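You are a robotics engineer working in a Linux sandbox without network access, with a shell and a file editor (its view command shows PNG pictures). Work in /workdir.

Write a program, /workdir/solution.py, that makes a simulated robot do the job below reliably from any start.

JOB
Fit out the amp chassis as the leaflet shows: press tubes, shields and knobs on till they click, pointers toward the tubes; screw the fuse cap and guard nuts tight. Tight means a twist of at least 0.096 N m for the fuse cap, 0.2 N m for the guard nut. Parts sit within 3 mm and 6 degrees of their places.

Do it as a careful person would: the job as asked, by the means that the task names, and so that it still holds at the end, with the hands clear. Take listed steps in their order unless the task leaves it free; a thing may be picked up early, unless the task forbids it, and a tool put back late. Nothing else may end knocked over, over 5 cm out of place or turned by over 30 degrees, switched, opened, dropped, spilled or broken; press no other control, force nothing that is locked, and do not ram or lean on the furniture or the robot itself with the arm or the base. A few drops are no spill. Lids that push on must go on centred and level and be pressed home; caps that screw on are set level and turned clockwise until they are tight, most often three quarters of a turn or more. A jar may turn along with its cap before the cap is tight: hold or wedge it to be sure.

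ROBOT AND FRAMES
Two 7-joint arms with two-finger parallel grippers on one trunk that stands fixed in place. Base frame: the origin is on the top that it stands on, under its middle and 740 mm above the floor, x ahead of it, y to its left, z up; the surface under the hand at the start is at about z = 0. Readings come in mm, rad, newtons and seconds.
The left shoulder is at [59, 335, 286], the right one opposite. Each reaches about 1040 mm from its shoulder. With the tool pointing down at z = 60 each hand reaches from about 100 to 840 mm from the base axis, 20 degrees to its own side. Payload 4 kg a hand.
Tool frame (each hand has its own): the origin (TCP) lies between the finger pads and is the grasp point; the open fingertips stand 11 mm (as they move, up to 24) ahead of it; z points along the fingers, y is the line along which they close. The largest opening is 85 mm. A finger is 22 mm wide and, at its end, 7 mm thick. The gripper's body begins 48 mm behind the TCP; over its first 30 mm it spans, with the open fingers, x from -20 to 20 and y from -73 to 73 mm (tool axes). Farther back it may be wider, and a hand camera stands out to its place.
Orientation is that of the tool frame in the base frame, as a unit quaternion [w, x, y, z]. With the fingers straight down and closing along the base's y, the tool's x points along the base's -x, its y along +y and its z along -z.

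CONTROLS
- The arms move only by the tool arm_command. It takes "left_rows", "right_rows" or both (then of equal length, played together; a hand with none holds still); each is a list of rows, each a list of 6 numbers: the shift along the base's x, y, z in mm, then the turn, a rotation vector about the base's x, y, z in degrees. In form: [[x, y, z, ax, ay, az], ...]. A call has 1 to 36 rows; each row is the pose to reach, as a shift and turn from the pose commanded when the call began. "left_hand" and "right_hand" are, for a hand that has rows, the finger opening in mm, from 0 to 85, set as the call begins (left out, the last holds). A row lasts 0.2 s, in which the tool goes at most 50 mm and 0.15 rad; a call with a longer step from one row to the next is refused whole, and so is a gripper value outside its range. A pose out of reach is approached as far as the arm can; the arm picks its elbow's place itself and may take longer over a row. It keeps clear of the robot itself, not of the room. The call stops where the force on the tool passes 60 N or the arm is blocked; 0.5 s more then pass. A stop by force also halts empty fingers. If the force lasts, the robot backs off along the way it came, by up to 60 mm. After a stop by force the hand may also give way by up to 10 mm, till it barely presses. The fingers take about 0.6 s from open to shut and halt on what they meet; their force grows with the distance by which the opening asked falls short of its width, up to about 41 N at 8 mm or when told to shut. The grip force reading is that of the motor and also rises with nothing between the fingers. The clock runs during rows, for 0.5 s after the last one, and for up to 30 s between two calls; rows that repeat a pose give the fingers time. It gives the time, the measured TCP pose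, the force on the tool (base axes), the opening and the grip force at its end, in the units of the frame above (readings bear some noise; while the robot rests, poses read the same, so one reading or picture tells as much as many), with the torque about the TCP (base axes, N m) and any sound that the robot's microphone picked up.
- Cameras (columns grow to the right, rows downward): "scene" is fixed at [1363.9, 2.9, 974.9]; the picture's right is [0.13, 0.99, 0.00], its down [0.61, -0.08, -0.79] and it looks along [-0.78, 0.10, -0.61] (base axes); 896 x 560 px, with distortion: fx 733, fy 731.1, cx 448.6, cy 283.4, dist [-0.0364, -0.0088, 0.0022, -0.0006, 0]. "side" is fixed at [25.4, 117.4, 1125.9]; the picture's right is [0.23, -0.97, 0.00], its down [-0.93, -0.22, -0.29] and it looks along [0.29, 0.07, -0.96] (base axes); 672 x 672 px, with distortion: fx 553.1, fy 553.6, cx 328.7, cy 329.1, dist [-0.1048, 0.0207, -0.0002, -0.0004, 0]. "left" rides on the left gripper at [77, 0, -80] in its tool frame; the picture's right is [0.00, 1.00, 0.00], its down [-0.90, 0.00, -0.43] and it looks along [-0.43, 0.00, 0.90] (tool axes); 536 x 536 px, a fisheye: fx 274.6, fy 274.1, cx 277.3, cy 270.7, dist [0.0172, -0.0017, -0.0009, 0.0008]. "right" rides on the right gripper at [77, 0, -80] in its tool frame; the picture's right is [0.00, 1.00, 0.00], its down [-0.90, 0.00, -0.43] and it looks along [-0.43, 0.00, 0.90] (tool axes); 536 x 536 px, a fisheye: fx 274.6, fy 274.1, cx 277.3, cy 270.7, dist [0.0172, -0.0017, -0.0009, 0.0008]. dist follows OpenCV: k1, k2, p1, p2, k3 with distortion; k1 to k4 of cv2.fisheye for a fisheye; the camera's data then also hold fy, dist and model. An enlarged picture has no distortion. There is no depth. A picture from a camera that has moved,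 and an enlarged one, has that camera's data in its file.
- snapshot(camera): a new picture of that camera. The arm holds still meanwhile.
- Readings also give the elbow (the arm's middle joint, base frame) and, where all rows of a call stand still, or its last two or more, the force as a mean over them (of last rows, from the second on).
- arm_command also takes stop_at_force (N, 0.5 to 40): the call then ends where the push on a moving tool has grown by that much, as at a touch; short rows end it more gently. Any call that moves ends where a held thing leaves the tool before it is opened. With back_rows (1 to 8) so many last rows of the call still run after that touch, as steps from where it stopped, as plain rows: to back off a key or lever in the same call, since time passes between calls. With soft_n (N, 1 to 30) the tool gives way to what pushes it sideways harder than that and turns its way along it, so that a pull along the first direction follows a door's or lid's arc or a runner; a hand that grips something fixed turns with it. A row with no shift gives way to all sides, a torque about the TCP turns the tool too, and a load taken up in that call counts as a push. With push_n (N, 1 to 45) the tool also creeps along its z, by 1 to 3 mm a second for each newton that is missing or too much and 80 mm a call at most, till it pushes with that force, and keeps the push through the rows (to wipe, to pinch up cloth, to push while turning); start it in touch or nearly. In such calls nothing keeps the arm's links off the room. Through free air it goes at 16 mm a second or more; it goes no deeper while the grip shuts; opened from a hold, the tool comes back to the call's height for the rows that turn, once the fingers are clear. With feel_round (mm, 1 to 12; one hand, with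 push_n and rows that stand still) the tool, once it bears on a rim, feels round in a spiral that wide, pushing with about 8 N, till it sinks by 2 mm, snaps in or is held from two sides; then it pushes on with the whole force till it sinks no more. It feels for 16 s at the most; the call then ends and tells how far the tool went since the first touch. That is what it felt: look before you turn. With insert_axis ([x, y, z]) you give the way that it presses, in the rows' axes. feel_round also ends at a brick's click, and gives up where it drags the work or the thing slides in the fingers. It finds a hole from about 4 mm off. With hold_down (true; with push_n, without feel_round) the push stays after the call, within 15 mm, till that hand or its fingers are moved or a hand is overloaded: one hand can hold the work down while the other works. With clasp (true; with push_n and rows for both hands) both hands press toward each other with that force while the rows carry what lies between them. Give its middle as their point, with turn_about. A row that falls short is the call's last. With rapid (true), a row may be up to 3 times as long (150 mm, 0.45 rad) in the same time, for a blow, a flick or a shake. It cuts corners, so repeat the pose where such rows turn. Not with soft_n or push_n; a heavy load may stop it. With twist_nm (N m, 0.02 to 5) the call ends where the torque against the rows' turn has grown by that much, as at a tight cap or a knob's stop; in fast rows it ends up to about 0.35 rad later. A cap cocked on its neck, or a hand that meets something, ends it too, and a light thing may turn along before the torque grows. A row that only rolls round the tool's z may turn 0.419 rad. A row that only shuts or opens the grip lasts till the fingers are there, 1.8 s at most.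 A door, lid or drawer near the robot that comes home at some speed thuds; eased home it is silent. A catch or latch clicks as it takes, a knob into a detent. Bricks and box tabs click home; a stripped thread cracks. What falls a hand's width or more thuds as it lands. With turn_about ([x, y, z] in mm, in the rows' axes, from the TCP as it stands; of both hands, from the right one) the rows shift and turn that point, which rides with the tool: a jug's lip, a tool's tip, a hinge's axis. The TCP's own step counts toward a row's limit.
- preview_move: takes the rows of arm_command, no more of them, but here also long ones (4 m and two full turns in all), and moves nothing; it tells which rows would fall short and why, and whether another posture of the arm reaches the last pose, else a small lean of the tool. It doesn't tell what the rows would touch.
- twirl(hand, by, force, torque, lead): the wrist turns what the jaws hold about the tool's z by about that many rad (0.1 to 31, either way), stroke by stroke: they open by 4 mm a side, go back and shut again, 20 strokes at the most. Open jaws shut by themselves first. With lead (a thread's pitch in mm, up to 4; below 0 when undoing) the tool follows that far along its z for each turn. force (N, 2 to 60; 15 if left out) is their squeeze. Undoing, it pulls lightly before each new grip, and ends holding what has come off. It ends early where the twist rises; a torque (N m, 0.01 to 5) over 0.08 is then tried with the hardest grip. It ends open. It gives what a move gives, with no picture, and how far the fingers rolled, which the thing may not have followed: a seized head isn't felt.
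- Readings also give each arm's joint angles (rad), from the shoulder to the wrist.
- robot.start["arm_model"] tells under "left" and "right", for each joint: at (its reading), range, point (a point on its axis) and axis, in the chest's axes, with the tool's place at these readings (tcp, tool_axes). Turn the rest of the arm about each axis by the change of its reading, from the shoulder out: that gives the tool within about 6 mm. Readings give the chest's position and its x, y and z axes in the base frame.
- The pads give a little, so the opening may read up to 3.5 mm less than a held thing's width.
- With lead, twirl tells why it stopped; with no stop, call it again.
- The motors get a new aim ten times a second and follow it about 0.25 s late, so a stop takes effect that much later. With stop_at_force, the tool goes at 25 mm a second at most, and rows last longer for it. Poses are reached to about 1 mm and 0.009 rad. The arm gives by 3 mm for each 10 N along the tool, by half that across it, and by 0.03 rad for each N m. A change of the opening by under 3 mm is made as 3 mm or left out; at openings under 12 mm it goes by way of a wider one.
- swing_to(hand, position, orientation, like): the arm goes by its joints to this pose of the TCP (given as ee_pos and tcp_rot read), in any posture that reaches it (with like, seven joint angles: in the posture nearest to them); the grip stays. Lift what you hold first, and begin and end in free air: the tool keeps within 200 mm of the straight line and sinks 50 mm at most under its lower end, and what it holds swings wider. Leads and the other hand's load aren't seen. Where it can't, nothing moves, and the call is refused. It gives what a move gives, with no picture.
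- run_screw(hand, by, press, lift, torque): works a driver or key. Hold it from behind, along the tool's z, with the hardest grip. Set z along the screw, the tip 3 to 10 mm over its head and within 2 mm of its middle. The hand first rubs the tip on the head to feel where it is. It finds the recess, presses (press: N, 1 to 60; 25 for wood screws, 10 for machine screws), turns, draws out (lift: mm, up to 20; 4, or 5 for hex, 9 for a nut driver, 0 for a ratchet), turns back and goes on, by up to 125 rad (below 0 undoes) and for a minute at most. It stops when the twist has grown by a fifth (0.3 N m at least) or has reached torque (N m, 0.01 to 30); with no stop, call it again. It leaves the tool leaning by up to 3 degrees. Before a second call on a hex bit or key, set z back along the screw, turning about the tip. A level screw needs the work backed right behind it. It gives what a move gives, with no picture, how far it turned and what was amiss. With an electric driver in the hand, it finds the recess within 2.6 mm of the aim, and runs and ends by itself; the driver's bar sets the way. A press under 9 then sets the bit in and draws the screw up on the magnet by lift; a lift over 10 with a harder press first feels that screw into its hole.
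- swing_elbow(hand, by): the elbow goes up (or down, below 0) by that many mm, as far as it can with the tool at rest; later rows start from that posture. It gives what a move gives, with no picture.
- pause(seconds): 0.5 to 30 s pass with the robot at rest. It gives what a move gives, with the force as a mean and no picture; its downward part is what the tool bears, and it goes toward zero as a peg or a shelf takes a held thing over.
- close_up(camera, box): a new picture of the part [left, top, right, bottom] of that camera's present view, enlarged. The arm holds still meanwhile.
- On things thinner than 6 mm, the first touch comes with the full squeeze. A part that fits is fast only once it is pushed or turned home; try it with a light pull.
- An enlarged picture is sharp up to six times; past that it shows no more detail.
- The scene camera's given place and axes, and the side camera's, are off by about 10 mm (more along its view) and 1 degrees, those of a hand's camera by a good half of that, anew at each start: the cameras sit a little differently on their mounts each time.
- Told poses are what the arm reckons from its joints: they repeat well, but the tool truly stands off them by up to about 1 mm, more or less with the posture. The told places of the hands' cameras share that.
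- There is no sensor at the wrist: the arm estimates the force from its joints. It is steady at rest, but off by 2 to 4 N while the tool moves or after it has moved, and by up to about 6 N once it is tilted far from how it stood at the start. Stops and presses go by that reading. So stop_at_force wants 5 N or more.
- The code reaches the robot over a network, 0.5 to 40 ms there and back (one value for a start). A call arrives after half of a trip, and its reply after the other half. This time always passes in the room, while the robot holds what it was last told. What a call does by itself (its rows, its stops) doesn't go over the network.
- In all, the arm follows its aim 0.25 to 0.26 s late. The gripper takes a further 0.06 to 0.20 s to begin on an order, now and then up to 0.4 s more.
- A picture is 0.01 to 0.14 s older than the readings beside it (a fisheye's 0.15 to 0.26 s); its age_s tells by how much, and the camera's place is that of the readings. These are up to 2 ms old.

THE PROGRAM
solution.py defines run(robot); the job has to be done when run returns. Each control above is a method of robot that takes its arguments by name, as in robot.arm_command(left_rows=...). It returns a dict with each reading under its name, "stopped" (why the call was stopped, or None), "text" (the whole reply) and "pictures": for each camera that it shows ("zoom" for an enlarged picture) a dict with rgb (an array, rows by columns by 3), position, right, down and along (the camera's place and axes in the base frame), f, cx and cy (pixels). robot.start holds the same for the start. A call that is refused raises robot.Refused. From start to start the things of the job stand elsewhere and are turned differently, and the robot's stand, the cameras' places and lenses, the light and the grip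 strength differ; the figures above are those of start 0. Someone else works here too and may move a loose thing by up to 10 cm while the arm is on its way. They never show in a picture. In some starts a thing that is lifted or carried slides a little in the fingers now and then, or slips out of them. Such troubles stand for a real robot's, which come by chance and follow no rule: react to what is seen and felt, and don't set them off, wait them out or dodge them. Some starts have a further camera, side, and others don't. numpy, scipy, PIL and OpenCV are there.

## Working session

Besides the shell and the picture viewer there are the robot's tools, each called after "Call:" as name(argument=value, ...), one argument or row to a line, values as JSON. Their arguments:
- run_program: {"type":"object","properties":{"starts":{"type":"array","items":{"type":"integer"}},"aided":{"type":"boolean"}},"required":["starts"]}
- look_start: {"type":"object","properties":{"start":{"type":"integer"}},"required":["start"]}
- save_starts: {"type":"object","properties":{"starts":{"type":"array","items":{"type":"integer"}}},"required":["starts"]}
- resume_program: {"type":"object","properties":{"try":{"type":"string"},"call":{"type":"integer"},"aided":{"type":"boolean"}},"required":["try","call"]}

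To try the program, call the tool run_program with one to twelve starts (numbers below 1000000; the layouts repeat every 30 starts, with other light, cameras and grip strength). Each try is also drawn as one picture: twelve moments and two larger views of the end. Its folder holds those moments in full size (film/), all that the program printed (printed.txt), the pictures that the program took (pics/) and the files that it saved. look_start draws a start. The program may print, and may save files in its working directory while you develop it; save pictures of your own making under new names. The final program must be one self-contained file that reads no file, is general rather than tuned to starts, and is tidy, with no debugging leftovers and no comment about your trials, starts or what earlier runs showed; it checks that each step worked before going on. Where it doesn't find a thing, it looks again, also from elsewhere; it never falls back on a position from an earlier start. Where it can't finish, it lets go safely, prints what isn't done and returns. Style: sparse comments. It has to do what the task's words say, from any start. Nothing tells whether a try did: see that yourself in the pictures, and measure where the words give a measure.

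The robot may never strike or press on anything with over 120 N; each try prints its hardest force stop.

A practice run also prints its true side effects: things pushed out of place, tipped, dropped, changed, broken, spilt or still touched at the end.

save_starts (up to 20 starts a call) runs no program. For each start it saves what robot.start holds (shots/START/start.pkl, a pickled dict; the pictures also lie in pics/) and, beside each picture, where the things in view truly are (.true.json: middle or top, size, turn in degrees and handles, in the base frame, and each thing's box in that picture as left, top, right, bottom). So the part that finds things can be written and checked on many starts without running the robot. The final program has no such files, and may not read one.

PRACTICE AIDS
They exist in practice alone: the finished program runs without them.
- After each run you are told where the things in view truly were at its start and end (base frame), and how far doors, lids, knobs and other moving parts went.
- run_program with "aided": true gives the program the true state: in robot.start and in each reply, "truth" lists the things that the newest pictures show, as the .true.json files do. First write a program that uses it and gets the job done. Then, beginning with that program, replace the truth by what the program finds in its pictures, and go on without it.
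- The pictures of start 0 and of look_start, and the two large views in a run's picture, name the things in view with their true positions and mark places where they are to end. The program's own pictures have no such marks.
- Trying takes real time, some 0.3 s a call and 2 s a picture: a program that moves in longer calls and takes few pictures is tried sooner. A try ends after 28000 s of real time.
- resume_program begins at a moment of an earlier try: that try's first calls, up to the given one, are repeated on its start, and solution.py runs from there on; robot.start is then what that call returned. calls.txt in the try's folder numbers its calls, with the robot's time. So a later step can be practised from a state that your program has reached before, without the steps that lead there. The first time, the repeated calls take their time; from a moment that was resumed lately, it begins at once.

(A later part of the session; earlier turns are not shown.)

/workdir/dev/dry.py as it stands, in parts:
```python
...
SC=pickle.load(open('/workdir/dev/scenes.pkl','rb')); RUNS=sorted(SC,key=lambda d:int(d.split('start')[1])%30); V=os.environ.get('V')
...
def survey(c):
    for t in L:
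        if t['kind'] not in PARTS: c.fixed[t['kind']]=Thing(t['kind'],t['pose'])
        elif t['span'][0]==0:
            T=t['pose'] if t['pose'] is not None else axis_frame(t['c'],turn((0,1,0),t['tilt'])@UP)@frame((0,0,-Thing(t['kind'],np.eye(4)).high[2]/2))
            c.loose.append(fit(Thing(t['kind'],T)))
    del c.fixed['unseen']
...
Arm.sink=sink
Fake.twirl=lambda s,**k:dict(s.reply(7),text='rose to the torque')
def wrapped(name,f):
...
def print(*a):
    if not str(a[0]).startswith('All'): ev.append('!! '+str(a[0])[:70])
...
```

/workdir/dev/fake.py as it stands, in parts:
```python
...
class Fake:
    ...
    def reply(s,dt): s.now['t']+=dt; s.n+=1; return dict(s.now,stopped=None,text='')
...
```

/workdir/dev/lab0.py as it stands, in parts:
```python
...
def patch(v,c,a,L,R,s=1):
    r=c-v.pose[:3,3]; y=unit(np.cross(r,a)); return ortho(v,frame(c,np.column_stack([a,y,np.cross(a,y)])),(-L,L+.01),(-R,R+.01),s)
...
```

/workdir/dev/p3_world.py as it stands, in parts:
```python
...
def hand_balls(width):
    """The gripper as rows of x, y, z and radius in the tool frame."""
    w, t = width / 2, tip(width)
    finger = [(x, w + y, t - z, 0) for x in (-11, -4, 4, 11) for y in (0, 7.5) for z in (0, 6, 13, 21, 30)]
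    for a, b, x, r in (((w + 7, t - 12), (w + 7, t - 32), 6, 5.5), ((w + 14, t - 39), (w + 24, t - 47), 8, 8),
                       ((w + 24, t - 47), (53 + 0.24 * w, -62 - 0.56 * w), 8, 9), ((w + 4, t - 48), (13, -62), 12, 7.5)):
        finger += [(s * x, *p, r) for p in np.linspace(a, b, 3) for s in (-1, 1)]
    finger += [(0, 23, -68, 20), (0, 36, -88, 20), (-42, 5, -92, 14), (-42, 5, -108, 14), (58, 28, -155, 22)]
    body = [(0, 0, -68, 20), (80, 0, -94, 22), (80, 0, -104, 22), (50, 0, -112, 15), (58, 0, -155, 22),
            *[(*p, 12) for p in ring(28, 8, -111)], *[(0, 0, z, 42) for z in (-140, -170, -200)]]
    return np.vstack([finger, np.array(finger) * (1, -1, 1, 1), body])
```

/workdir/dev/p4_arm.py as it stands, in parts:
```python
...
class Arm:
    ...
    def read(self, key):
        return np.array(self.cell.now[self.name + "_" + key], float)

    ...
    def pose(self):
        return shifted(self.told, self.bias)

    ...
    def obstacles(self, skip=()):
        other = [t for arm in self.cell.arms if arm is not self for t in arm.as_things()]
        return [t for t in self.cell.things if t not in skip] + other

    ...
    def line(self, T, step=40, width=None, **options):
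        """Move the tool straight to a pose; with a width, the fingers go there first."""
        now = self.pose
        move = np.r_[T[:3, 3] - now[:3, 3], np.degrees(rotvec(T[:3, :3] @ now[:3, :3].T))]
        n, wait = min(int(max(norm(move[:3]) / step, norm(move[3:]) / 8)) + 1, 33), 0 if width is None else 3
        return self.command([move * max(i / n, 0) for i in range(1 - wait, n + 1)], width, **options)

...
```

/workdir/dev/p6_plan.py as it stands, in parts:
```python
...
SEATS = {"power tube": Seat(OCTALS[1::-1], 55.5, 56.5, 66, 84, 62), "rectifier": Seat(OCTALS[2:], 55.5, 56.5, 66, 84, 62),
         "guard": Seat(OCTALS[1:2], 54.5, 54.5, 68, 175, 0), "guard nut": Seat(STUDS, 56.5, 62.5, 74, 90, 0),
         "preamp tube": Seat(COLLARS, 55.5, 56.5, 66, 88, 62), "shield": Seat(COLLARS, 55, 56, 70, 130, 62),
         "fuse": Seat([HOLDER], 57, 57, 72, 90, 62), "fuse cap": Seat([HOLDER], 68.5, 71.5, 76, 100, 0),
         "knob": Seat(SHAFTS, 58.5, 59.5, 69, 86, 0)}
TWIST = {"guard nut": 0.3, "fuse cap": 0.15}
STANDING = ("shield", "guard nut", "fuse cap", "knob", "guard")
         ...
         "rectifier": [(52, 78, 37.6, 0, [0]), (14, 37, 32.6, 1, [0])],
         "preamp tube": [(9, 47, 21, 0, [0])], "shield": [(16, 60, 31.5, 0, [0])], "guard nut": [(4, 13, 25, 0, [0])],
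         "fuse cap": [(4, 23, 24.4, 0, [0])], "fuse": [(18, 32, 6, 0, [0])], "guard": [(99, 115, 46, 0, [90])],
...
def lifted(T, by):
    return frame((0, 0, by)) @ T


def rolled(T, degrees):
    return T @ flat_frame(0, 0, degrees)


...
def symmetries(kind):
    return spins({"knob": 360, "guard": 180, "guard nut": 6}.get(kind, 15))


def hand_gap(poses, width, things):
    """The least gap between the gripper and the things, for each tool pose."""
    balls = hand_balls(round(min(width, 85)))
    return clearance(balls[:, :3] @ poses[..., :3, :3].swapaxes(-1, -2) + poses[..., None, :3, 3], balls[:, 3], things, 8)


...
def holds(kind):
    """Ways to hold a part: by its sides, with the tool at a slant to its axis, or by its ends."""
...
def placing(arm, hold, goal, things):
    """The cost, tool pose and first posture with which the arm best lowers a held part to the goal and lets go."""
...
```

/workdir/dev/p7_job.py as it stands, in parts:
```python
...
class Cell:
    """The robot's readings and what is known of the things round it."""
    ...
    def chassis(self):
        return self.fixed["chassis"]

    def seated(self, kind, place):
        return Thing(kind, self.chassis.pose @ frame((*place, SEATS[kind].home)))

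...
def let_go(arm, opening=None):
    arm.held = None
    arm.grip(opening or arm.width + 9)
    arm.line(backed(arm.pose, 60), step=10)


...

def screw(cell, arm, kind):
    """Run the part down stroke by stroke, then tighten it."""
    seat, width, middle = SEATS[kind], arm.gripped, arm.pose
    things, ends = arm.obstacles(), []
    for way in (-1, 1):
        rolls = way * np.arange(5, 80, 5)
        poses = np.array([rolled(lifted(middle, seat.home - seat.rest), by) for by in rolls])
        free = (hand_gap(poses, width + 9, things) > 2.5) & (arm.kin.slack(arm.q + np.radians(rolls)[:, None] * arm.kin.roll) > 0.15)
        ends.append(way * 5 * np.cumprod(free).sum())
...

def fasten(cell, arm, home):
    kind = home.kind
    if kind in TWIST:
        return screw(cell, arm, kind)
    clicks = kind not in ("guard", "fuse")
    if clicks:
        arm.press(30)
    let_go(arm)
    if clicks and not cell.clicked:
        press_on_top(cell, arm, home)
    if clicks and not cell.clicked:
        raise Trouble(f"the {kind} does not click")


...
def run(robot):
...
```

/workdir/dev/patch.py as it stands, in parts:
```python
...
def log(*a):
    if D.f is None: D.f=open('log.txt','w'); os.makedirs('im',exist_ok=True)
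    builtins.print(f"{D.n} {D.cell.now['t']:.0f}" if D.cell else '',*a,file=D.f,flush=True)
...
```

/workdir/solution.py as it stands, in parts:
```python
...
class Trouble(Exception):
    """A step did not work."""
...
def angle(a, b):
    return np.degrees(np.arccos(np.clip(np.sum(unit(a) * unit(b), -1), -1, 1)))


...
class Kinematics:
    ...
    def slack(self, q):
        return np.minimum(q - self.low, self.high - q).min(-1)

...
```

```bash
cd /workdir && for s in 0 30 60; do echo "--- $s"; cut -c1-420 runs/014_start$s/log.txt | sed 's/the commanded pose now lies.*//' ; done
```

```text
--- 0
swing None [ 0.  -0.3 -0.3] [ 0.05 -0.    0.06  0.   -0.   -0.    0.01] dq 1.04 dt 3.8 real 3.3
===== guard
grip [ 333.2 -335.7  129.1] -1 F [0.6, 0.4, -0.1] Mz 0.1 w 46.4 12 
above [382.3 131.8 200.2] -90 F [0.5, 0.3, -2.7] Mz 0.02 w 46.4 20 
touch [382.5 132.7 175.6] -90 F [0.6, 0.5, -0.6] Mz 0.04 w 46.4 24 ["stopped in row 15 (right hand): the force on the tool changed by as much as was asked; 
probe [382.9 253.6  85.1] -90 F [1.2, 0.4, 1.8] Mz 0.06 w 34.9 41 ["stopped in row 21 (right hand): the force on the tool changed by as much as was asked; 
probe [383.4 253.7  85.4] -105 F [0.7, 0.2, 1.4] Mz 0.07 w 34.9 53 ["stopped in row 21 (right hand): the force on the tool changed by as much as was asked; 
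probe [383.7 253.5  85.1] -120 F [0.5, 0.3, 1.7] Mz 0.03 w 34.9 67 ["stopped in row 21 (right hand): the force on the tool changed by as much as was asked; 
probe [382.5 254.1  85. ] -130 F [0.0, 2.3, 0.9] Mz 0.02 w 34.9 79 ["stopped in row 22 (right hand): the force on the tool changed by as much as was asked; 
probe [382.1 254.5 147. ] -140 F [-0.2, 1.5, 1.7] Mz 0.0 w 34.9 86 ["stopped in row 14 (right hand): the force on the tool changed by as much as was asked; 
--- 30
swing None [-0.5  0.4 -0.3] [ 0.09 -0.    0.1   0.01 -0.01 -0.    0.01] dq 0.98 dt 3.7 real 3.0
===== fuse
grip [ 394.6 -204.7   54. ] -90 F [-1.0, -0.2, 1.8] Mz 0.04 w 6.4 8 
above [253.  -90.5 125.5] -90 F [-0.5, 0.0, 3.6] Mz 0.16 w 6.0 13 
touch [253.7 -90.4  99.9] -90 F [-1.4, -2.2, 3.3] Mz 0.19 w 6.0 17 ["stopped in row 16 (right hand): the force on the tool changed by as much as was asked; 
===== fuse cap
grip [ 380.9 -233.8   38.1] -90 F [-3.6, -0.1, 3.2] Mz 0.06 w 24.4 26 
above [253.3 -90.4 116.3] -45 F [-0.4, -0.7, 1.9] Mz 0.01 w 24.4 31 
touch [253.7 -90.5 104.7] -45 F [-1.1, -0.1, 0.2] Mz -0.06 w 24.4 33 ["stopped in row 8 (right hand): the force on the tool changed by as much as was asked; 
twirl [253.7 -89.8 100.1] 175 F [-0.3, -0.5, 1.5] Mz 0.01 w 37.3 95 ['fingers rolled: 14.992', 'strokes: 6']
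[167.0]
twirl [253.8 -89.9  97.7] 156 F [-0.3, 1.2, 2.3] Mz 0.01 w 36.1 135 ['fingers rolled: 6.51', 'strokes: 5', 'stopped: the twist at the wrist rose to the torque asked for']
[145.0]
curve -71:143:0.06 -73:142:0.13 -74:140:0.13 -75:139:0.20 -77:138:0.06 -79:136:0.07 -80:135:0.05 -82:133:0.15 -83:132:0.18 -84:130:0.12 -86:130:0.36 -87:130:0.39 -89:130:0.32 -90:130:0.36
twist0.12 [253.9 -89.7 102.5] -70 F [-1.8, -0.9, 0.9] Mz -0.12 w 24.4 156 ['stopped in row 2 (right hand): the torque grew by the amount asked; the commanded pose is now the measured one']
[130.0]
twist0.2 [253.6 -89.6 102.9] -71 F [-2.7, -0.7, 0.2] Mz -0.18 w 24.4 162 ['stopped in row 3 (right hand): the torque grew by the amount asked; the commanded pose is now the measured one']
[130.0]
twist0.3 [253.6 -89.5 102.9] -71 F [-2.4, -1.2, 0.3] Mz -0.09 w 24.4 167 ['stopped in row 3 (right hand): the torque grew by the amount asked; the commanded pose is now the measured one']
[131.0]
twist0.5 [253.5 -89.4 102.9] -73 F [-2.1, 0.3, 1.4] Mz -0.01 w 24.4 172 ['stopped in row 3 (right hand): the torque grew by the amount asked; the commanded pose is now the measured one']
[130.0]
twist0.8 [253.8 -89.7 103. ] -105 F [0.8, -0.4, 1.2] Mz 0.35 w 23.9 185 
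[130.0]
twirl0.2 [253.7 -89.7 103.4] -74 F [-1.5, -2.1, 1.8] Mz 0.03 w 36.1 200 ['fingers rolled: 0.017', 'strokes: 2', 'stopped: the twist at the wrist rose to the torque asked for']
[132.0]
twirl0.35 [253.6 -90.  103.5] -81 F [-1.4, 0.2, 0.7] Mz -0.09 w 36.1 213 ['fingers rolled: 0.14', 'strokes: 2', 'stopped: the twist at the wrist rose to the torque asked for']
[133.0]
twirl0.6 [253.6 -89.9 102.2] -127 F [-0.4, -3.1, 2.1] Mz -0.05 w 36.1 221 ['fingers rolled: 0.995', 'strokes: 1']
[130.0]
twirl1.2 [254.1 -89.7 103.5] -127 F [-3.3, -1.8, 0.7] Mz 0.01 w 36.1 230 ['fingers rolled: 0.995', 'strokes: 1']
[130.0]
--- 60
swing None [ 0.1 -0.1 -0.6] [ 0.11 -0.    0.11  0.   -0.   -0.    0.  ] dq 1.07 dt 3.9 real 3.4
===== guard nut
grip [ 493.8 -211.3   33.1] -90 F [0.0, 0.5, 1.2] Mz -0.04 w 24.8 9 
above [383.  253.9 105.4] -90 F [-1.6, 2.0, 0.2] Mz 0.0 w 24.8 16 
touch [383.5 253.7  87.7] -90 F [-2.0, 1.9, 1.1] Mz 0.06 w 24.8 18 ["stopped in row 10 (right hand): the force on the tool changed by as much as was asked; 
twirl [383.3 253.8  85.6] 130 F [-1.3, 2.7, -2.7] Mz -0.06 w 36.3 88 ['fingers rolled: 14.992', 'strokes: 6']
[-26.0]
twirl [382.9 254.1  82.1] 70 F [-1.4, 1.4, -0.9] Mz -0.09 w 37.3 148 ['fingers rolled: 13.614', 'strokes: 5']
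[-85.0]
twirl [382.9 254.3  80.6] 166 F [-2.2, 0.7, -0.1] Mz -0.11 w 36.3 202 ['fingers rolled: 8.744', 'strokes: 5', 'stopped: the twist at the wrist rose to the torque asked for']
[131.0]
curve -71:130:0.06 -73:128:0.13 -74:127:0.07 -75:126:0.17 -77:124:0.17 -78:123:0.17 -80:121:0.25 -81:120:0.23 -83:118:0.20 -84:118:0.11 -86:118:0.06 -87:118:0.13 -89:118:0.21 -90:118:0.23
twist0.12 [383.8 253.7  84.4] -70 F [0.1, 0.9, -1.9] Mz -0.24 w 24.8 224 ['stopped in row 2 (right hand): the torque grew by the amount asked; the commanded pose is now the measured one']
[119.0]
twist0.2 [383.4 254.5  85.8] -72 F [0.4, 1.7, -2.4] Mz -0.37 w 24.4 229 ['stopped in row 3 (right hand): the torque grew by the amount asked; the commanded pose is now the measured one']
[120.0]
twist0.3 [383.2 255.2  85.3] -73 F [-0.3, 1.4, -1.6] Mz -0.04 w 24.4 234 ['stopped in row 3 (right hand): the torque grew by the amount asked; the commanded pose is now the measured one']
[119.0]
twist0.5 [383.5 254.   85. ] -105 F [2.4, 2.9, 0.0] Mz 0.38 w 24.8 248 
[113.0]
twist0.8 [383.7 254.6  85.3] -105 F [-1.7, 2.3, -1.9] Mz 0.33 w 24.8 260 
[113.0]
twirl0.2 [383.5 254.1  85.1] -75 F [-0.9, 1.9, -1.0] Mz -0.02 w 37.5 275 ['fingers rolled: 0.035', 'strokes: 2', 'stopped: the twist at the wrist rose to the torque asked for']
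[117.0]
twirl0.35 [383.7 253.8  85.3] -101 F [-2.4, 0.7, -1.1] Mz 0.0 w 37.5 289 ['fingers rolled: 0.471', 'strokes: 2', 'stopped: the twist at the wrist rose to the torque asked for']
[113.0]
twirl0.6 [383.1 254.5  84.7] -127 F [-1.3, 0.3, -1.3] Mz -0.05 w 37.5 298 ['fingers rolled: 0.995', 'strokes: 1']
[113.0]
twirl1.2 [383.5 254.2  85.5] -127 F [-1.7, 1.4, -0.6] Mz -0.1 w 37.5 306 ['fingers rolled: 0.995', 'strokes: 1']
[113.0]
```

```bash
cd /workdir
python3 - <<'E'
p='dev/p3_world.py'; s=open(p).read()
s=s.replace("(-42, 5, -92, 14), (-42, 5, -108, 14)","(-42, 5, -98.4, 14), (-42, 5, -108, 14)"); open(p,'w').write(s)
p='dev/p6_plan.py'; s=open(p).read()
s=s.replace('"guard nut": [(4, 13, 25, 0, [0])]','"guard nut": [(7, 13, 25, 0, [0])]').replace('TWIST = {"guard nut": 0.3, "fuse cap": 0.15}','THREADS = {"guard nut": (0.22, 10), "fuse cap": (0.14, 4)}  # twist when tight, and mm of squeeze')
open(p,'w').write(s)
p='dev/p7_job.py'; s=open(p).read()
a=s.index("def screw("); b=s.index("def fasten(")
s=s[:a]+'''def screw(arm, kind):
    """Run the part down stroke by stroke, till two strokes in a row meet the full twist at once."""
    seat, (twist, squeeze), width, middle = SEATS[kind], THREADS[kind], arm.gripped, arm.pose
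    things, ends = arm.obstacles(), []
    for rolls in np.outer((-1, 1), np.arange(5, 80, 5)):
        poses = np.array([rolled(lifted(middle, seat.home - seat.rest), by) for by in rolls])
        free = (hand_gap(poses, width + 9, things) > 1) & (arm.kin.slack(arm.q + np.radians(rolls)[:, None] * arm.kin.roll) > 0.15)
        ends.append(rolls[0] * max(np.cumprod(free).sum(), 3))
    arm.held, turned, full, stops = None, 0.0, 360 * (seat.rest - seat.home), 0
    while turned < 1.5 * full + 360 and stops < 2 and arm.width > width - 2:
        start = rolled(lifted(middle, -min(turned, full) / 360), ends[0])
        arm.line(start, width=width + 9)
        stopped = arm.line(rolled(start, ends[1] - ends[0]), width=width - squeeze, twist_nm=twist)["stopped"]
        stroke = angle(arm.pose[:3, 0], start[:3, 0])
        turned, stops = turned + stroke, stops + 1 if stopped and stroke < 30 else 0
        if stopped:
            arm.line(rolled(start, min(stroke + 22, ends[1] - ends[0])))
    let_go(arm, width + 9)
    if stops < 2:
        raise Trouble(f"the {kind} does not get tight")


'''+s[b:]
s=s.replace("return screw(cell, arm, kind)","return screw(arm, kind)").replace("TWIST","THREADS")
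open(p,'w').write(s)
p='dev/dry.py'; s=open(p).read()
s=s.replace("Fake.twirl=lambda s,**k:dict(s.reply(7),text='rose to the torque')","def screw(arm,kind): arm.cell.robot.now['t']+=150; let_go(arm)")
open(p,'w').write(s)
E
cat > /tmp/prof.py <<'E'
import cProfile,pstats,sys; sys.argv=['x']+sys.argv[1:]
cProfile.run("exec(open('/workdir/dev/dry.py').read())",'/tmp/p.out'); pstats.Stats('/tmp/p.out').sort_stats('cumtime').print_stats(22)
E
V=1 timeout 550 python3 /tmp/prof.py 1 | cut -c1-150
```

```text
1 robot 605 cpu 116 
 power tube left s0 w29.5 c0.3; 
 power tube left s60 w29.5 c1.8; 
 rectifier left s0 w37.6 c0.5; 
 guard right s0 w46 c1.3; 
 guard nut right s0 w25 c2.3; 
 guard nut right s52 w25 c2.7; PUT guard nut t53 [ 515. -409.   12.] > [ 475. -396.   20.]; 
 guard nut right s90 w25 c0.3; PUT guard nut t90 [ 470. -400.   20.] > [ 475. -396.   20.]; 
 guard nut right s90 w25 c0.6; PUT guard nut t90 [ 470. -400.   20.] > [ 475. -396.   20.]; 
 guard nut right s90 w25 c0.3; PUT guard nut t90 [ 470. -400.   20.] > [ 475. -396.   20.]; 
 guard nut right s90 w25 c0.6; PUT guard nut t90 [ 470. -400.   20.] > [ 475. -396.   20.]; 
 guard nut right s90 w25 c0.3; PUT guard nut t90 [ 470. -400.   20.] > [ 475. -396.   20.]; 
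 guard nut right s90 w25 c0.6; PUT guard nut t90 [ 470. -400.   20.] > [ 475. -396.   20.]; 
 guard nut right s90 w25 c0.3; PUT guard nut t90 [ 470. -400.   20.] > [ 475. -396.   20.]; 
 guard nut right s90 w25 c0.6; PUT guard nut t90 [ 470. -400.   20.] > [ 475. -396.   20.]; !! Not done: guard nut, preamp tube, preamp tube, preamp t
Tue Dec 29 04:04:07 2026    /tmp/p.out

         45067922 function calls (45052853 primitive calls) in 162.995 seconds

   Ordered by: cumulative time
   List reduced from 2380 to 22 due to restriction <22>

   ncalls  tottime  percall  cumtime  percall filename:lineno(function)
    392/1    0.007    0.000  163.012  163.012 {built-in method builtins.exec}
        1    0.000    0.000  163.012  163.012 <string>:1(<module>)
        1    0.000    0.000  161.748  161.748 p7_job:304(run)
       14    0.004    0.000  161.718   11.551 p7_job:285(install)
        9    0.003    0.000  145.428   16.159 p7_job:184(rearrange)
      211    0.643    0.003  104.960    0.497 p6_plan:129(best_plan)
    31409    8.151    0.000  102.866    0.003 p3_world:131(clearance)
    24451    1.484    0.000   92.044    0.004 p6_plan:54(hand_gap)
  1048293   57.375    0.000   91.420    0.000 p3_world:110(distance)
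       98    0.029    0.000   80.133    0.818 p7_job:199(leads_on)
     7599    0.280    0.000   71.908    0.009 p6_plan:103(picking)
     9481    0.669    0.000   52.183    0.006 p4_arm:77(posture)
      121    0.305    0.003   42.782    0.354 p6_plan:84(grasps)
  3655116   38.223    0.000   38.223    0.000 {method 'reduce' of 'numpy.ufunc' objects}
    21654    3.702    0.000   36.008    0.002 p1_core:144(track)
  1083717    0.609    0.000   31.042    0.000 {method 'max' of 'numpy.ndarray' objects}
     1077    0.441    0.000   30.578    0.028 p6_plan:112(placing)
    93781    7.254    0.000   18.360    0.000 p1_core:130(forward)
     6054    0.384    0.000   12.260    0.002 p4_arm:64(link_gap)
```

```bash
cd /workdir && cat > /tmp/d.py <<'E'
import sys; sys.argv=['x']
exec(open('/workdir/dev/dry.py').read()); print=_print; np.set_printoptions(precision=1)
for n in range(30):
    L=SC[RUNS[n]]; c=Cell(Fake(n)); c.survey(); c.loose=[]; out=[]
    for kind,seat in SEATS.items():
        for place in seat.places:
            home=c.seated(kind,place); goal=Goal(home.pose@symmetries(kind),seat.over-seat.home,seat.slant,kind in THREADS); H=sorted([h for h in holds(kind) if h.slant==0],key=lambda h:h.cost)[:3]
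            out.append(kind[:5]+':'+''.join(a.name[0] if any(placing(a,h,goal,c.things)[0]<np.inf for h in H) else '-' for a in c.arms)); c.done.append((kind,place))
    print(n,c.chassis.pose[:2,3],*[o if not o.endswith('lr') else '.' for o in out])
E
python3 /tmp/d.py; cat train.log | tail -3
```

```text
0 [325.   70.2] . . . . . guard:-- . . . . shiel:-- . . . . . .
1 [325.1 -79.9] . . . . . guard:-- . . . . shiel:-- . fuse:l- fuse :l- . . .
2 [274.8  69.9] . . . . . guard:-- . . pream:-r . shiel:-- shiel:-r . . . . .
3 [321.  -36.2] . . . . . guard:-- . . . . shiel:-- . fuse:l- fuse :l- . . .
4 [ 325.  -180.1] . . . . . guard:-- . . . . shiel:-- . fuse:l- fuse :l- knob:l- knob:l- .
5 [329.2  13.1] . . . . . guard:-- . . . . shiel:-- . . . . . .
6 [325.  -79.9] . . . . . guard:-- . . . . shiel:-- . fuse:l- fuse :l- . . .
7 [331.2  26.9] . . . . . guard:-- . . . . shiel:-- . . . . . .
8 [325.1  19.8] . . . . . guard:-- . . . . shiel:-- . . . . . .
9 [ 324.8 -179.9] . . . . . guard:-- . . . . shiel:-- . fuse:l- fuse :l- knob:l- knob:l- .
10 [325.2 -80. ] . . . . . guard:-- . . . . shiel:-- . fuse:l- fuse :l- . . .
11 [339.6 -87.9] . . . . . guard:-- . . . . shiel:-- . fuse:l- fuse :l- . . .
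12 [334.8 117.9] . . . . guard:l- guard:-- . . . . shiel:-- . . . . . .
13 [278.9 -31.1] . . . . . guard:-- . . . . shiel:-- . fuse:l- fuse :l- . . .
14 [343.8 -71. ] . . . . . guard:-- . . . . shiel:-- . fuse:l- fuse :l- . . .
15 [270.9  14.1] . . . . . guard:-- . . . . shiel:-- . fuse:l- fuse :l- . . .
16 [324.8 120.1] . . . . guard:l- guard:-- . . . . shiel:-- . . . . . .
17 [346.1 -79.8] . . . . . guard:-- . . . . shiel:-- . fuse:l- fuse :l- . . .
18 [274.8  70.1] . . . . . guard:-- . . pream:-r . shiel:-- shiel:-r . . . . .
19 [274.8 -30.1] . . . . . guard:-- . . . . shiel:-- . fuse:l- fuse :l- . . .
20 [ 339.9 -170.9] . . . . . guard:-- . . . . shiel:-- . fuse:l- fuse :l- knob:l- . .
21 [324.9 -30.1] . . . . . guard:-- . . . . shiel:-- . . fuse :l- . . .
22 [ 333.1 -191.7] . . . . . guard:-- . . . . shiel:-- . fuse:-- fuse :-- knob:l- knob:l- .
23 [336.   16.1] . . . . . guard:-- . . . . shiel:-- . . . . . .
24 [252.9 154.2] . . . . guard:l- guard:-- pream:-r pream:-r pream:-r shiel:-r shiel:-- shiel:-r . . . knob:-r knob:-r
25 [325.1  69.6] . . . . . guard:-- . . . . shiel:-- . . . . . .
26 [324.8  19.9] . . . . . guard:-- . . . . shiel:-- . . . . . .
27 [332.1 -93. ] . . . . guard:l- guard:-- . . . . shiel:-- . . . . . .
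28 [331.6 -67. ] . . . . . guard:-- . . . . shiel:-- . fuse:l- fuse :l- . . .
29 [325.1 -80.1] . . . . . guard:-- . . . . shiel:-- . fuse:l- fuse :l- . . .
5499 1418 411.6 31.9 77.3 22.0 28.5 22.4 41.0 11.0 10.1 15.2 21.0 7.9 14.1 12.1 15.9 25.8 16.7 4.2 3.6 31.0
5999 1575 406.3 26.7 77.6 25.5 28.2 15.8 43.6 15.1 13.7 9.6 25.3 7.6 11.8 10.4 17.9 23.8 17.0 1.8 4.9 30.0
6499 1726 404.0 27.0 74.3 20.1 28.7 20.8 40.6 9.3 9.8 10.7 22.5 12.1 18.4 12.1 15.1 27.2 17.5 5.2 3.0 29.5
```

```bash
cd /workdir && tail -3 train.log && ls -la . dev
```

```text
5499 1418 411.6 31.9 77.3 22.0 28.5 22.4 41.0 11.0 10.1 15.2 21.0 7.9 14.1 12.1 15.9 25.8 16.7 4.2 3.6 31.0
5999 1575 406.3 26.7 77.6 25.5 28.2 15.8 43.6 15.1 13.7 9.6 25.3 7.6 11.8 10.4 17.9 23.8 17.0 1.8 4.9 30.0
6499 1726 404.0 27.0 74.3 20.1 28.7 20.8 40.6 9.3 9.8 10.7 22.5 12.1 18.4 12.1 15.1 27.2 17.5 5.2 3.0 29.5
.:
total 343172
drwxr-xr-x  8 agent agent      4096 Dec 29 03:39 .
drwxr-xr-x 22 root  root       4096 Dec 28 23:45 ..
-rw-r--r--  1 agent agent 275747258 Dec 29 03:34 data_a.pkl
drwxr-xr-x  2 agent agent      4096 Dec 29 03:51 dev
-rw-r--r--  1 agent agent   1528470 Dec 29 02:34 net0.pkl
-rw-r--r--  1 agent agent   1528470 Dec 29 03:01 net1.pkl
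-rw-r--r--  1 agent agent   1528762 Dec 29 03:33 net1b.pkl
-rw-r--r--  1 agent agent   1528762 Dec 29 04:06 net2.pkl
drwxr-xr-x  2 agent agent      4096 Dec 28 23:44 pics
drwxr-xr-x 54 agent agent      4096 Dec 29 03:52 runs
drwxr-xr-x 32 agent agent      4096 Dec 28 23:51 shots
-rw-r--r--  1 agent agent     14589 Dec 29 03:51 solution.py
-rw-r--r--  1 agent agent  34550618 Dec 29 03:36 sprites1.pkl
-rw-r--r--  1 agent agent  34906581 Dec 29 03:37 sprites2.pkl
drwxr-xr-x  3 agent agent      4096 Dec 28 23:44 start0
-rw-r--r--  1 agent agent      1396 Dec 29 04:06 train.log
drwxr-xr-x  2 agent agent      4096 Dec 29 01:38 view

dev:
total 724
drwxr-xr-x 2 agent agent   4096 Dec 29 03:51 .
drwxr-xr-x 8 agent agent   4096 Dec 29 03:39 ..
-rw-r--r-- 1 agent agent    802 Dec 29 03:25 az.pkl
-rw-r--r-- 1 agent agent   2557 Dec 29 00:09 ba.py
-rw-r--r-- 1 agent agent   2951 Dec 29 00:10 ba2.py
-rw-r--r-- 1 agent agent   3027 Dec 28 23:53 base0.py
-rw-r--r-- 1 agent agent   1209 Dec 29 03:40 build.py
-rw-r--r-- 1 agent agent   3435 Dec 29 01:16 cal.py
-rw-r--r-- 1 agent agent   2528 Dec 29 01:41 chassisX.npy
-rw-r--r-- 1 agent agent   2172 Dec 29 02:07 d.py
-rw-r--r-- 1 agent agent  58781 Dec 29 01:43 db0.pkl
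-rw-r--r-- 1 agent agent  58815 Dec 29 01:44 db1.pkl
-rw-r--r-- 1 agent agent   2489 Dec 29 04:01 dry.py
-rw-r--r-- 1 agent agent   2162 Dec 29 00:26 e10.py
-rw-r--r-- 1 agent agent   4597 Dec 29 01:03 e11.py
-rw-r--r-- 1 agent agent   2472 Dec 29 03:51 e12.py
-rw-r--r-- 1 agent agent   3846 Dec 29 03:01 ev.py
-rw-r--r-- 1 agent agent   1305 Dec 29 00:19 exp_common.py
-rw-r--r-- 1 agent agent   1621 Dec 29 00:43 fake.py
-rw-r--r-- 1 agent agent  25447 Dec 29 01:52 fix.pkl
-rw-r--r-- 1 agent agent   4400 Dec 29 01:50 fixfit.py
-rw-r--r-- 1 agent agent   3824 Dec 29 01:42 lab0.py
-rw-r--r-- 1 agent agent   1357 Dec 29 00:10 meas.py
-rw-r--r-- 1 agent agent    826 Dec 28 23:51 mont.py
-rw-r--r-- 1 agent agent   1267 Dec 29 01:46 mos.py
-rw-r--r-- 1 agent agent    457 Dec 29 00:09 mount0.pkl
-rw-r--r-- 1 agent agent   5437 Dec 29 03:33 nn.py
-rw-r--r-- 1 agent agent   1424 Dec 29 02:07 old_p2_cam.py
-rw-r--r-- 1 agent agent   6042 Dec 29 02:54 p1_core.py
-rw-r--r-- 1 agent agent    211 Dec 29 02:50 p2_cam.py
-rw-r--r-- 1 agent agent   8510 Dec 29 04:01 p3_world.py
-rw-r--r-- 1 agent agent  11695 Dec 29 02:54 p4_arm.py
-rw-r--r-- 1 agent agent  13952 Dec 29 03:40 p5_sight.py
-rw-r--r-- 1 agent agent  11427 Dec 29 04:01 p6_plan.py
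-rw-r--r-- 1 agent agent  13931 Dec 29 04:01 p7_job.py
-rw-r--r-- 1 agent agent   4004 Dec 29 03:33 pack.py
-rw-r--r-- 1 agent agent   5205 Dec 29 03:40 patch.py
-rw-r--r-- 1 agent agent   2202 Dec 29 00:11 poses0.pkl
-rw-r--r-- 1 agent agent   2828 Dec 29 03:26 relab.py
-rw-r--r-- 1 agent agent   2256 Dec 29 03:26 relab2.py
-rw-r--r-- 1 agent agent   2638 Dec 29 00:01 rig0.py
-rw-r--r-- 1 agent agent   1093 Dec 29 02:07 s.py
-rw-r--r-- 1 agent agent 169008 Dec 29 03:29 scenes.pkl
-rw-r--r-- 1 agent agent   1060 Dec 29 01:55 scenes0.py
-rw-r--r-- 1 agent agent 141235 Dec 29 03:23 scenes_old.pkl
-rw-r--r-- 1 agent agent    526 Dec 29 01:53 shapes.pkl
-rwxr-xr-x 1 agent agent    487 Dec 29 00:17 show.sh
-rw-r--r-- 1 agent agent  10106 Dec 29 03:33 syn.py
-rw-r--r-- 1 agent agent   9602 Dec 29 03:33 train.py
-rw-r--r-- 1 agent agent    247 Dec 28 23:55 truth.py
-rw-r--r-- 1 agent agent    734 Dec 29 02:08 val.py
```

```bash
cd /workdir && wc -l dev/p*.py && cat dev/p1_core.py dev/p2_cam.py
```

```text
  179 dev/p1_core.py
    6 dev/p2_cam.py
  159 dev/p3_world.py
  236 dev/p4_arm.py
  267 dev/p5_sight.py
  199 dev/p6_plan.py
  325 dev/p7_job.py
   64 dev/pack.py
   69 dev/patch.py
 1504 total
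import base64
import collections
import functools
import io
import itertools
import lzma
import re

import cv2
import numpy as np
from scipy.spatial.transform import Rotation
from scipy.special import expit

cv2.setNumThreads(1)
UP = np.array([0.0, 0.0, 1.0])
DOWN = np.diag([-1.0, 1.0, -1.0])
HANDS = ("left", "right")


class Trouble(Exception):
    """A step did not work."""


# ---------------------------------------------------------------- frames

def vec(*a):
    return np.array(a, float)


def unit(v):
    return v / (np.linalg.norm(v, axis=-1, keepdims=True) + 1e-12)


def norm(v):
    return np.linalg.norm(v, axis=-1)


def turn(axis, degrees=None):
    v = np.asarray(axis, float) if degrees is None else unit(np.asarray(axis, float)) * np.radians(degrees)
    return Rotation.from_rotvec(v).as_matrix()


def rotvec(R):
    return Rotation.from_matrix(R).as_rotvec()


def frame(p=(0, 0, 0), R=None):
    T = np.eye(4)
    T[:3, 3] = p
    if R is not None:
        T[:3, :3] = R
    return T


def flat_frame(x, y, yaw, z=0.0):
    return frame((x, y, z), turn(UP, yaw))


def inv(T):
    return frame(-T[:3, :3].T @ T[:3, 3], T[:3, :3].T)


def apply(T, P):
    return np.asarray(P, float) @ T[:3, :3].T + T[:3, 3]


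def shifted(T, d):
    return frame(T[:3, 3] + d, T[:3, :3])


def tool_frame(p, z, y):
    z = unit(z)
    y = unit(y - z * (y @ z))
    return frame(p, np.column_stack([np.cross(y, z), y, z]))


def axis_frame(p, z):
    return tool_frame(p, z, np.cross(z, UP) if abs(z[2]) < 0.95 * norm(z) else vec(0, 1, 0))


def angle(a, b):
    return np.degrees(np.arccos(np.clip(np.sum(unit(a) * unit(b), -1), -1, 1)))


def yaw_of(T):
    return np.degrees(np.arctan2(T[1, 0], T[0, 0]))


def wrap(degrees):
    return (degrees + 180.0) % 360.0 - 180.0


def blend(A, B, s):
    return frame(A[:3, 3] + s * (B[:3, 3] - A[:3, 3]), turn(s * rotvec(B[:3, :3] @ A[:3, :3].T)) @ A[:3, :3])


def spin(axis, a):
    """Rotation matrices about the y (1) or z (2) axis for an array of angles."""
    R = np.zeros(np.shape(a) + (3, 3))
    i, j = (0, 1) if axis == 2 else (2, 0)
    R[..., axis, axis] = 1
    R[..., i, i] = R[..., j, j] = np.cos(a)
    R[..., j, i] = np.sin(a)
    R[..., i, j] = -np.sin(a)
    return R


# ---------------------------------------------------------------- kinematics

class Kinematics:
    """A shoulder-elbow-wrist arm, from the model that the robot tells."""

    def __init__(self, model, chest):
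        P = np.array(model["point"] + [model["tcp"]], float) + chest
        A = unit(np.array(model["axis"], float))
        tool = np.array(model["tool_axes"], float).T
        for i in range(7):
            R = turn(-A[i] * model["at"][i])
            P[i + 1:] = (P[i + 1:] - P[i]) @ R.T + P[i]
            A[i + 1:] = A[i + 1:] @ R.T
            tool = R @ tool
        self.kind = np.abs(A).argmax(1)
        self.sign = np.sign(A[np.arange(7), self.kind])
        self.base, self.links, self.tool = P[0], np.diff(P, axis=0), np.round(tool)
        self.shoulder = vec(P[0, 0], P[0, 1], P[1, 2])
        self.upper, self.fore, self.hand = P[3, 2] - P[1, 2], P[5, 2] - P[3, 2], P[7, 2] - P[5, 2]
        self.low, self.high = np.array(model["range"]).T
        self.roll = np.eye(7)[6] * np.sign(A[6] @ tool[:, 2])

    def forward(self, q):
        """Points on the joints and the TCP, joint axes and the tool's axes; q may be a batch."""
        q = np.asarray(q, float)
        R = np.broadcast_to(np.eye(3), q.shape[:-1] + (3, 3))
        P, A = [np.broadcast_to(self.base, q.shape[:-1] + (3,))], []
        for i in range(7):
            A.append(R[..., self.kind[i]] * self.sign[i])
            R = R @ spin(self.kind[i], self.sign[i] * q[..., i])
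            P.append(P[-1] + R @ self.links[i])
        return np.stack(P, -2), np.stack(A, -2), R @ self.tool

    def slack(self, q):
        return np.minimum(q - self.low, self.high - q).min(-1)

    def track(self, q, T, rounds=4):
        """The postures nearest to q that put the tool at T."""
        q = np.array(q, float)
        for _ in range(rounds):
            P, A, R = self.forward(q)
            J = np.concatenate([np.cross(A, P[..., 7:, :] - P[..., :7, :]) / 300, A], -1)
            e = np.concatenate([(T[:3, 3] - P[..., 7, :]) / 300,
                                np.cross(R.swapaxes(-1, -2), T[:3, :3].T).sum(-2) / 2], -1)
            q += (J @ np.linalg.solve(J.swapaxes(-1, -2) @ J + 1e-4 * np.eye(6), e[..., None]))[..., 0]
        return q, norm(e) < 0.01

    def postures(self, T, swivels=(0, -20, 20, -40, 40, -60, 60, -80, 80)):
        """Postures within the joint limits for a tool pose, and how far their elbows swing out."""
        reach = T[:3, 3] - self.hand * T[:3, 2] - self.shoulder
        d = norm(reach)
        along = (self.upper ** 2 - self.fore ** 2 + d * d) / (2 * d)
        if d > self.upper + self.fore - 12 or abs(along) >= self.upper:
            return np.zeros((0, 7)), np.zeros(0)
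        n = reach / d
        a = unit(UP - n * n[2])
        s = np.radians(np.array(swivels, float))[:, None]
        elbow = along * n + np.sqrt(self.upper ** 2 - along ** 2) * (a * np.cos(s) + np.cross(n, a) * np.sin(s))
        u, f = unit(elbow), unit(reach - elbow)
        out = []
        for b1, b2 in itertools.product((1, -1), (1, -1)):
            q1, q2 = np.arctan2(b1 * u[:, 1], b1 * u[:, 0]), b1 * np.arccos(u[:, 2])
            R = spin(2, q1) @ spin(1, q2)
            g = np.einsum("nji,nj->ni", R, f)
            q3, q4 = np.arctan2(g[:, 1], g[:, 0]), np.arccos(np.clip(g[:, 2], -1, 1))
            M = (R @ spin(2, q3) @ spin(1, q4)).swapaxes(1, 2) @ T[:3, :3] @ self.tool.T
            q5, q6 = np.arctan2(b2 * M[:, 1, 2], b2 * M[:, 0, 2]), b2 * np.arccos(np.clip(M[:, 2, 2], -1, 1))
            q7 = np.arctan2(b2 * M[:, 2, 1], -b2 * M[:, 2, 0])
            out.append(np.column_stack([q1, q2, q3, q4, q5, q6, q7]) * self.sign)
        q, swing = np.concatenate(out), np.tile(np.abs(s[:, 0]), 4)
        ok = self.slack(q) > 0.04
        return q[ok], swing[ok]


# ---------------------------------------------------------------- cameras

MOUNT = frame((77, 0, -80), np.column_stack([(0, 1, 0), unit(vec(-0.9026, 0, -0.4305)), unit(vec(-0.4305, 0, 0.9026))]))
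AIM = -0.14
```

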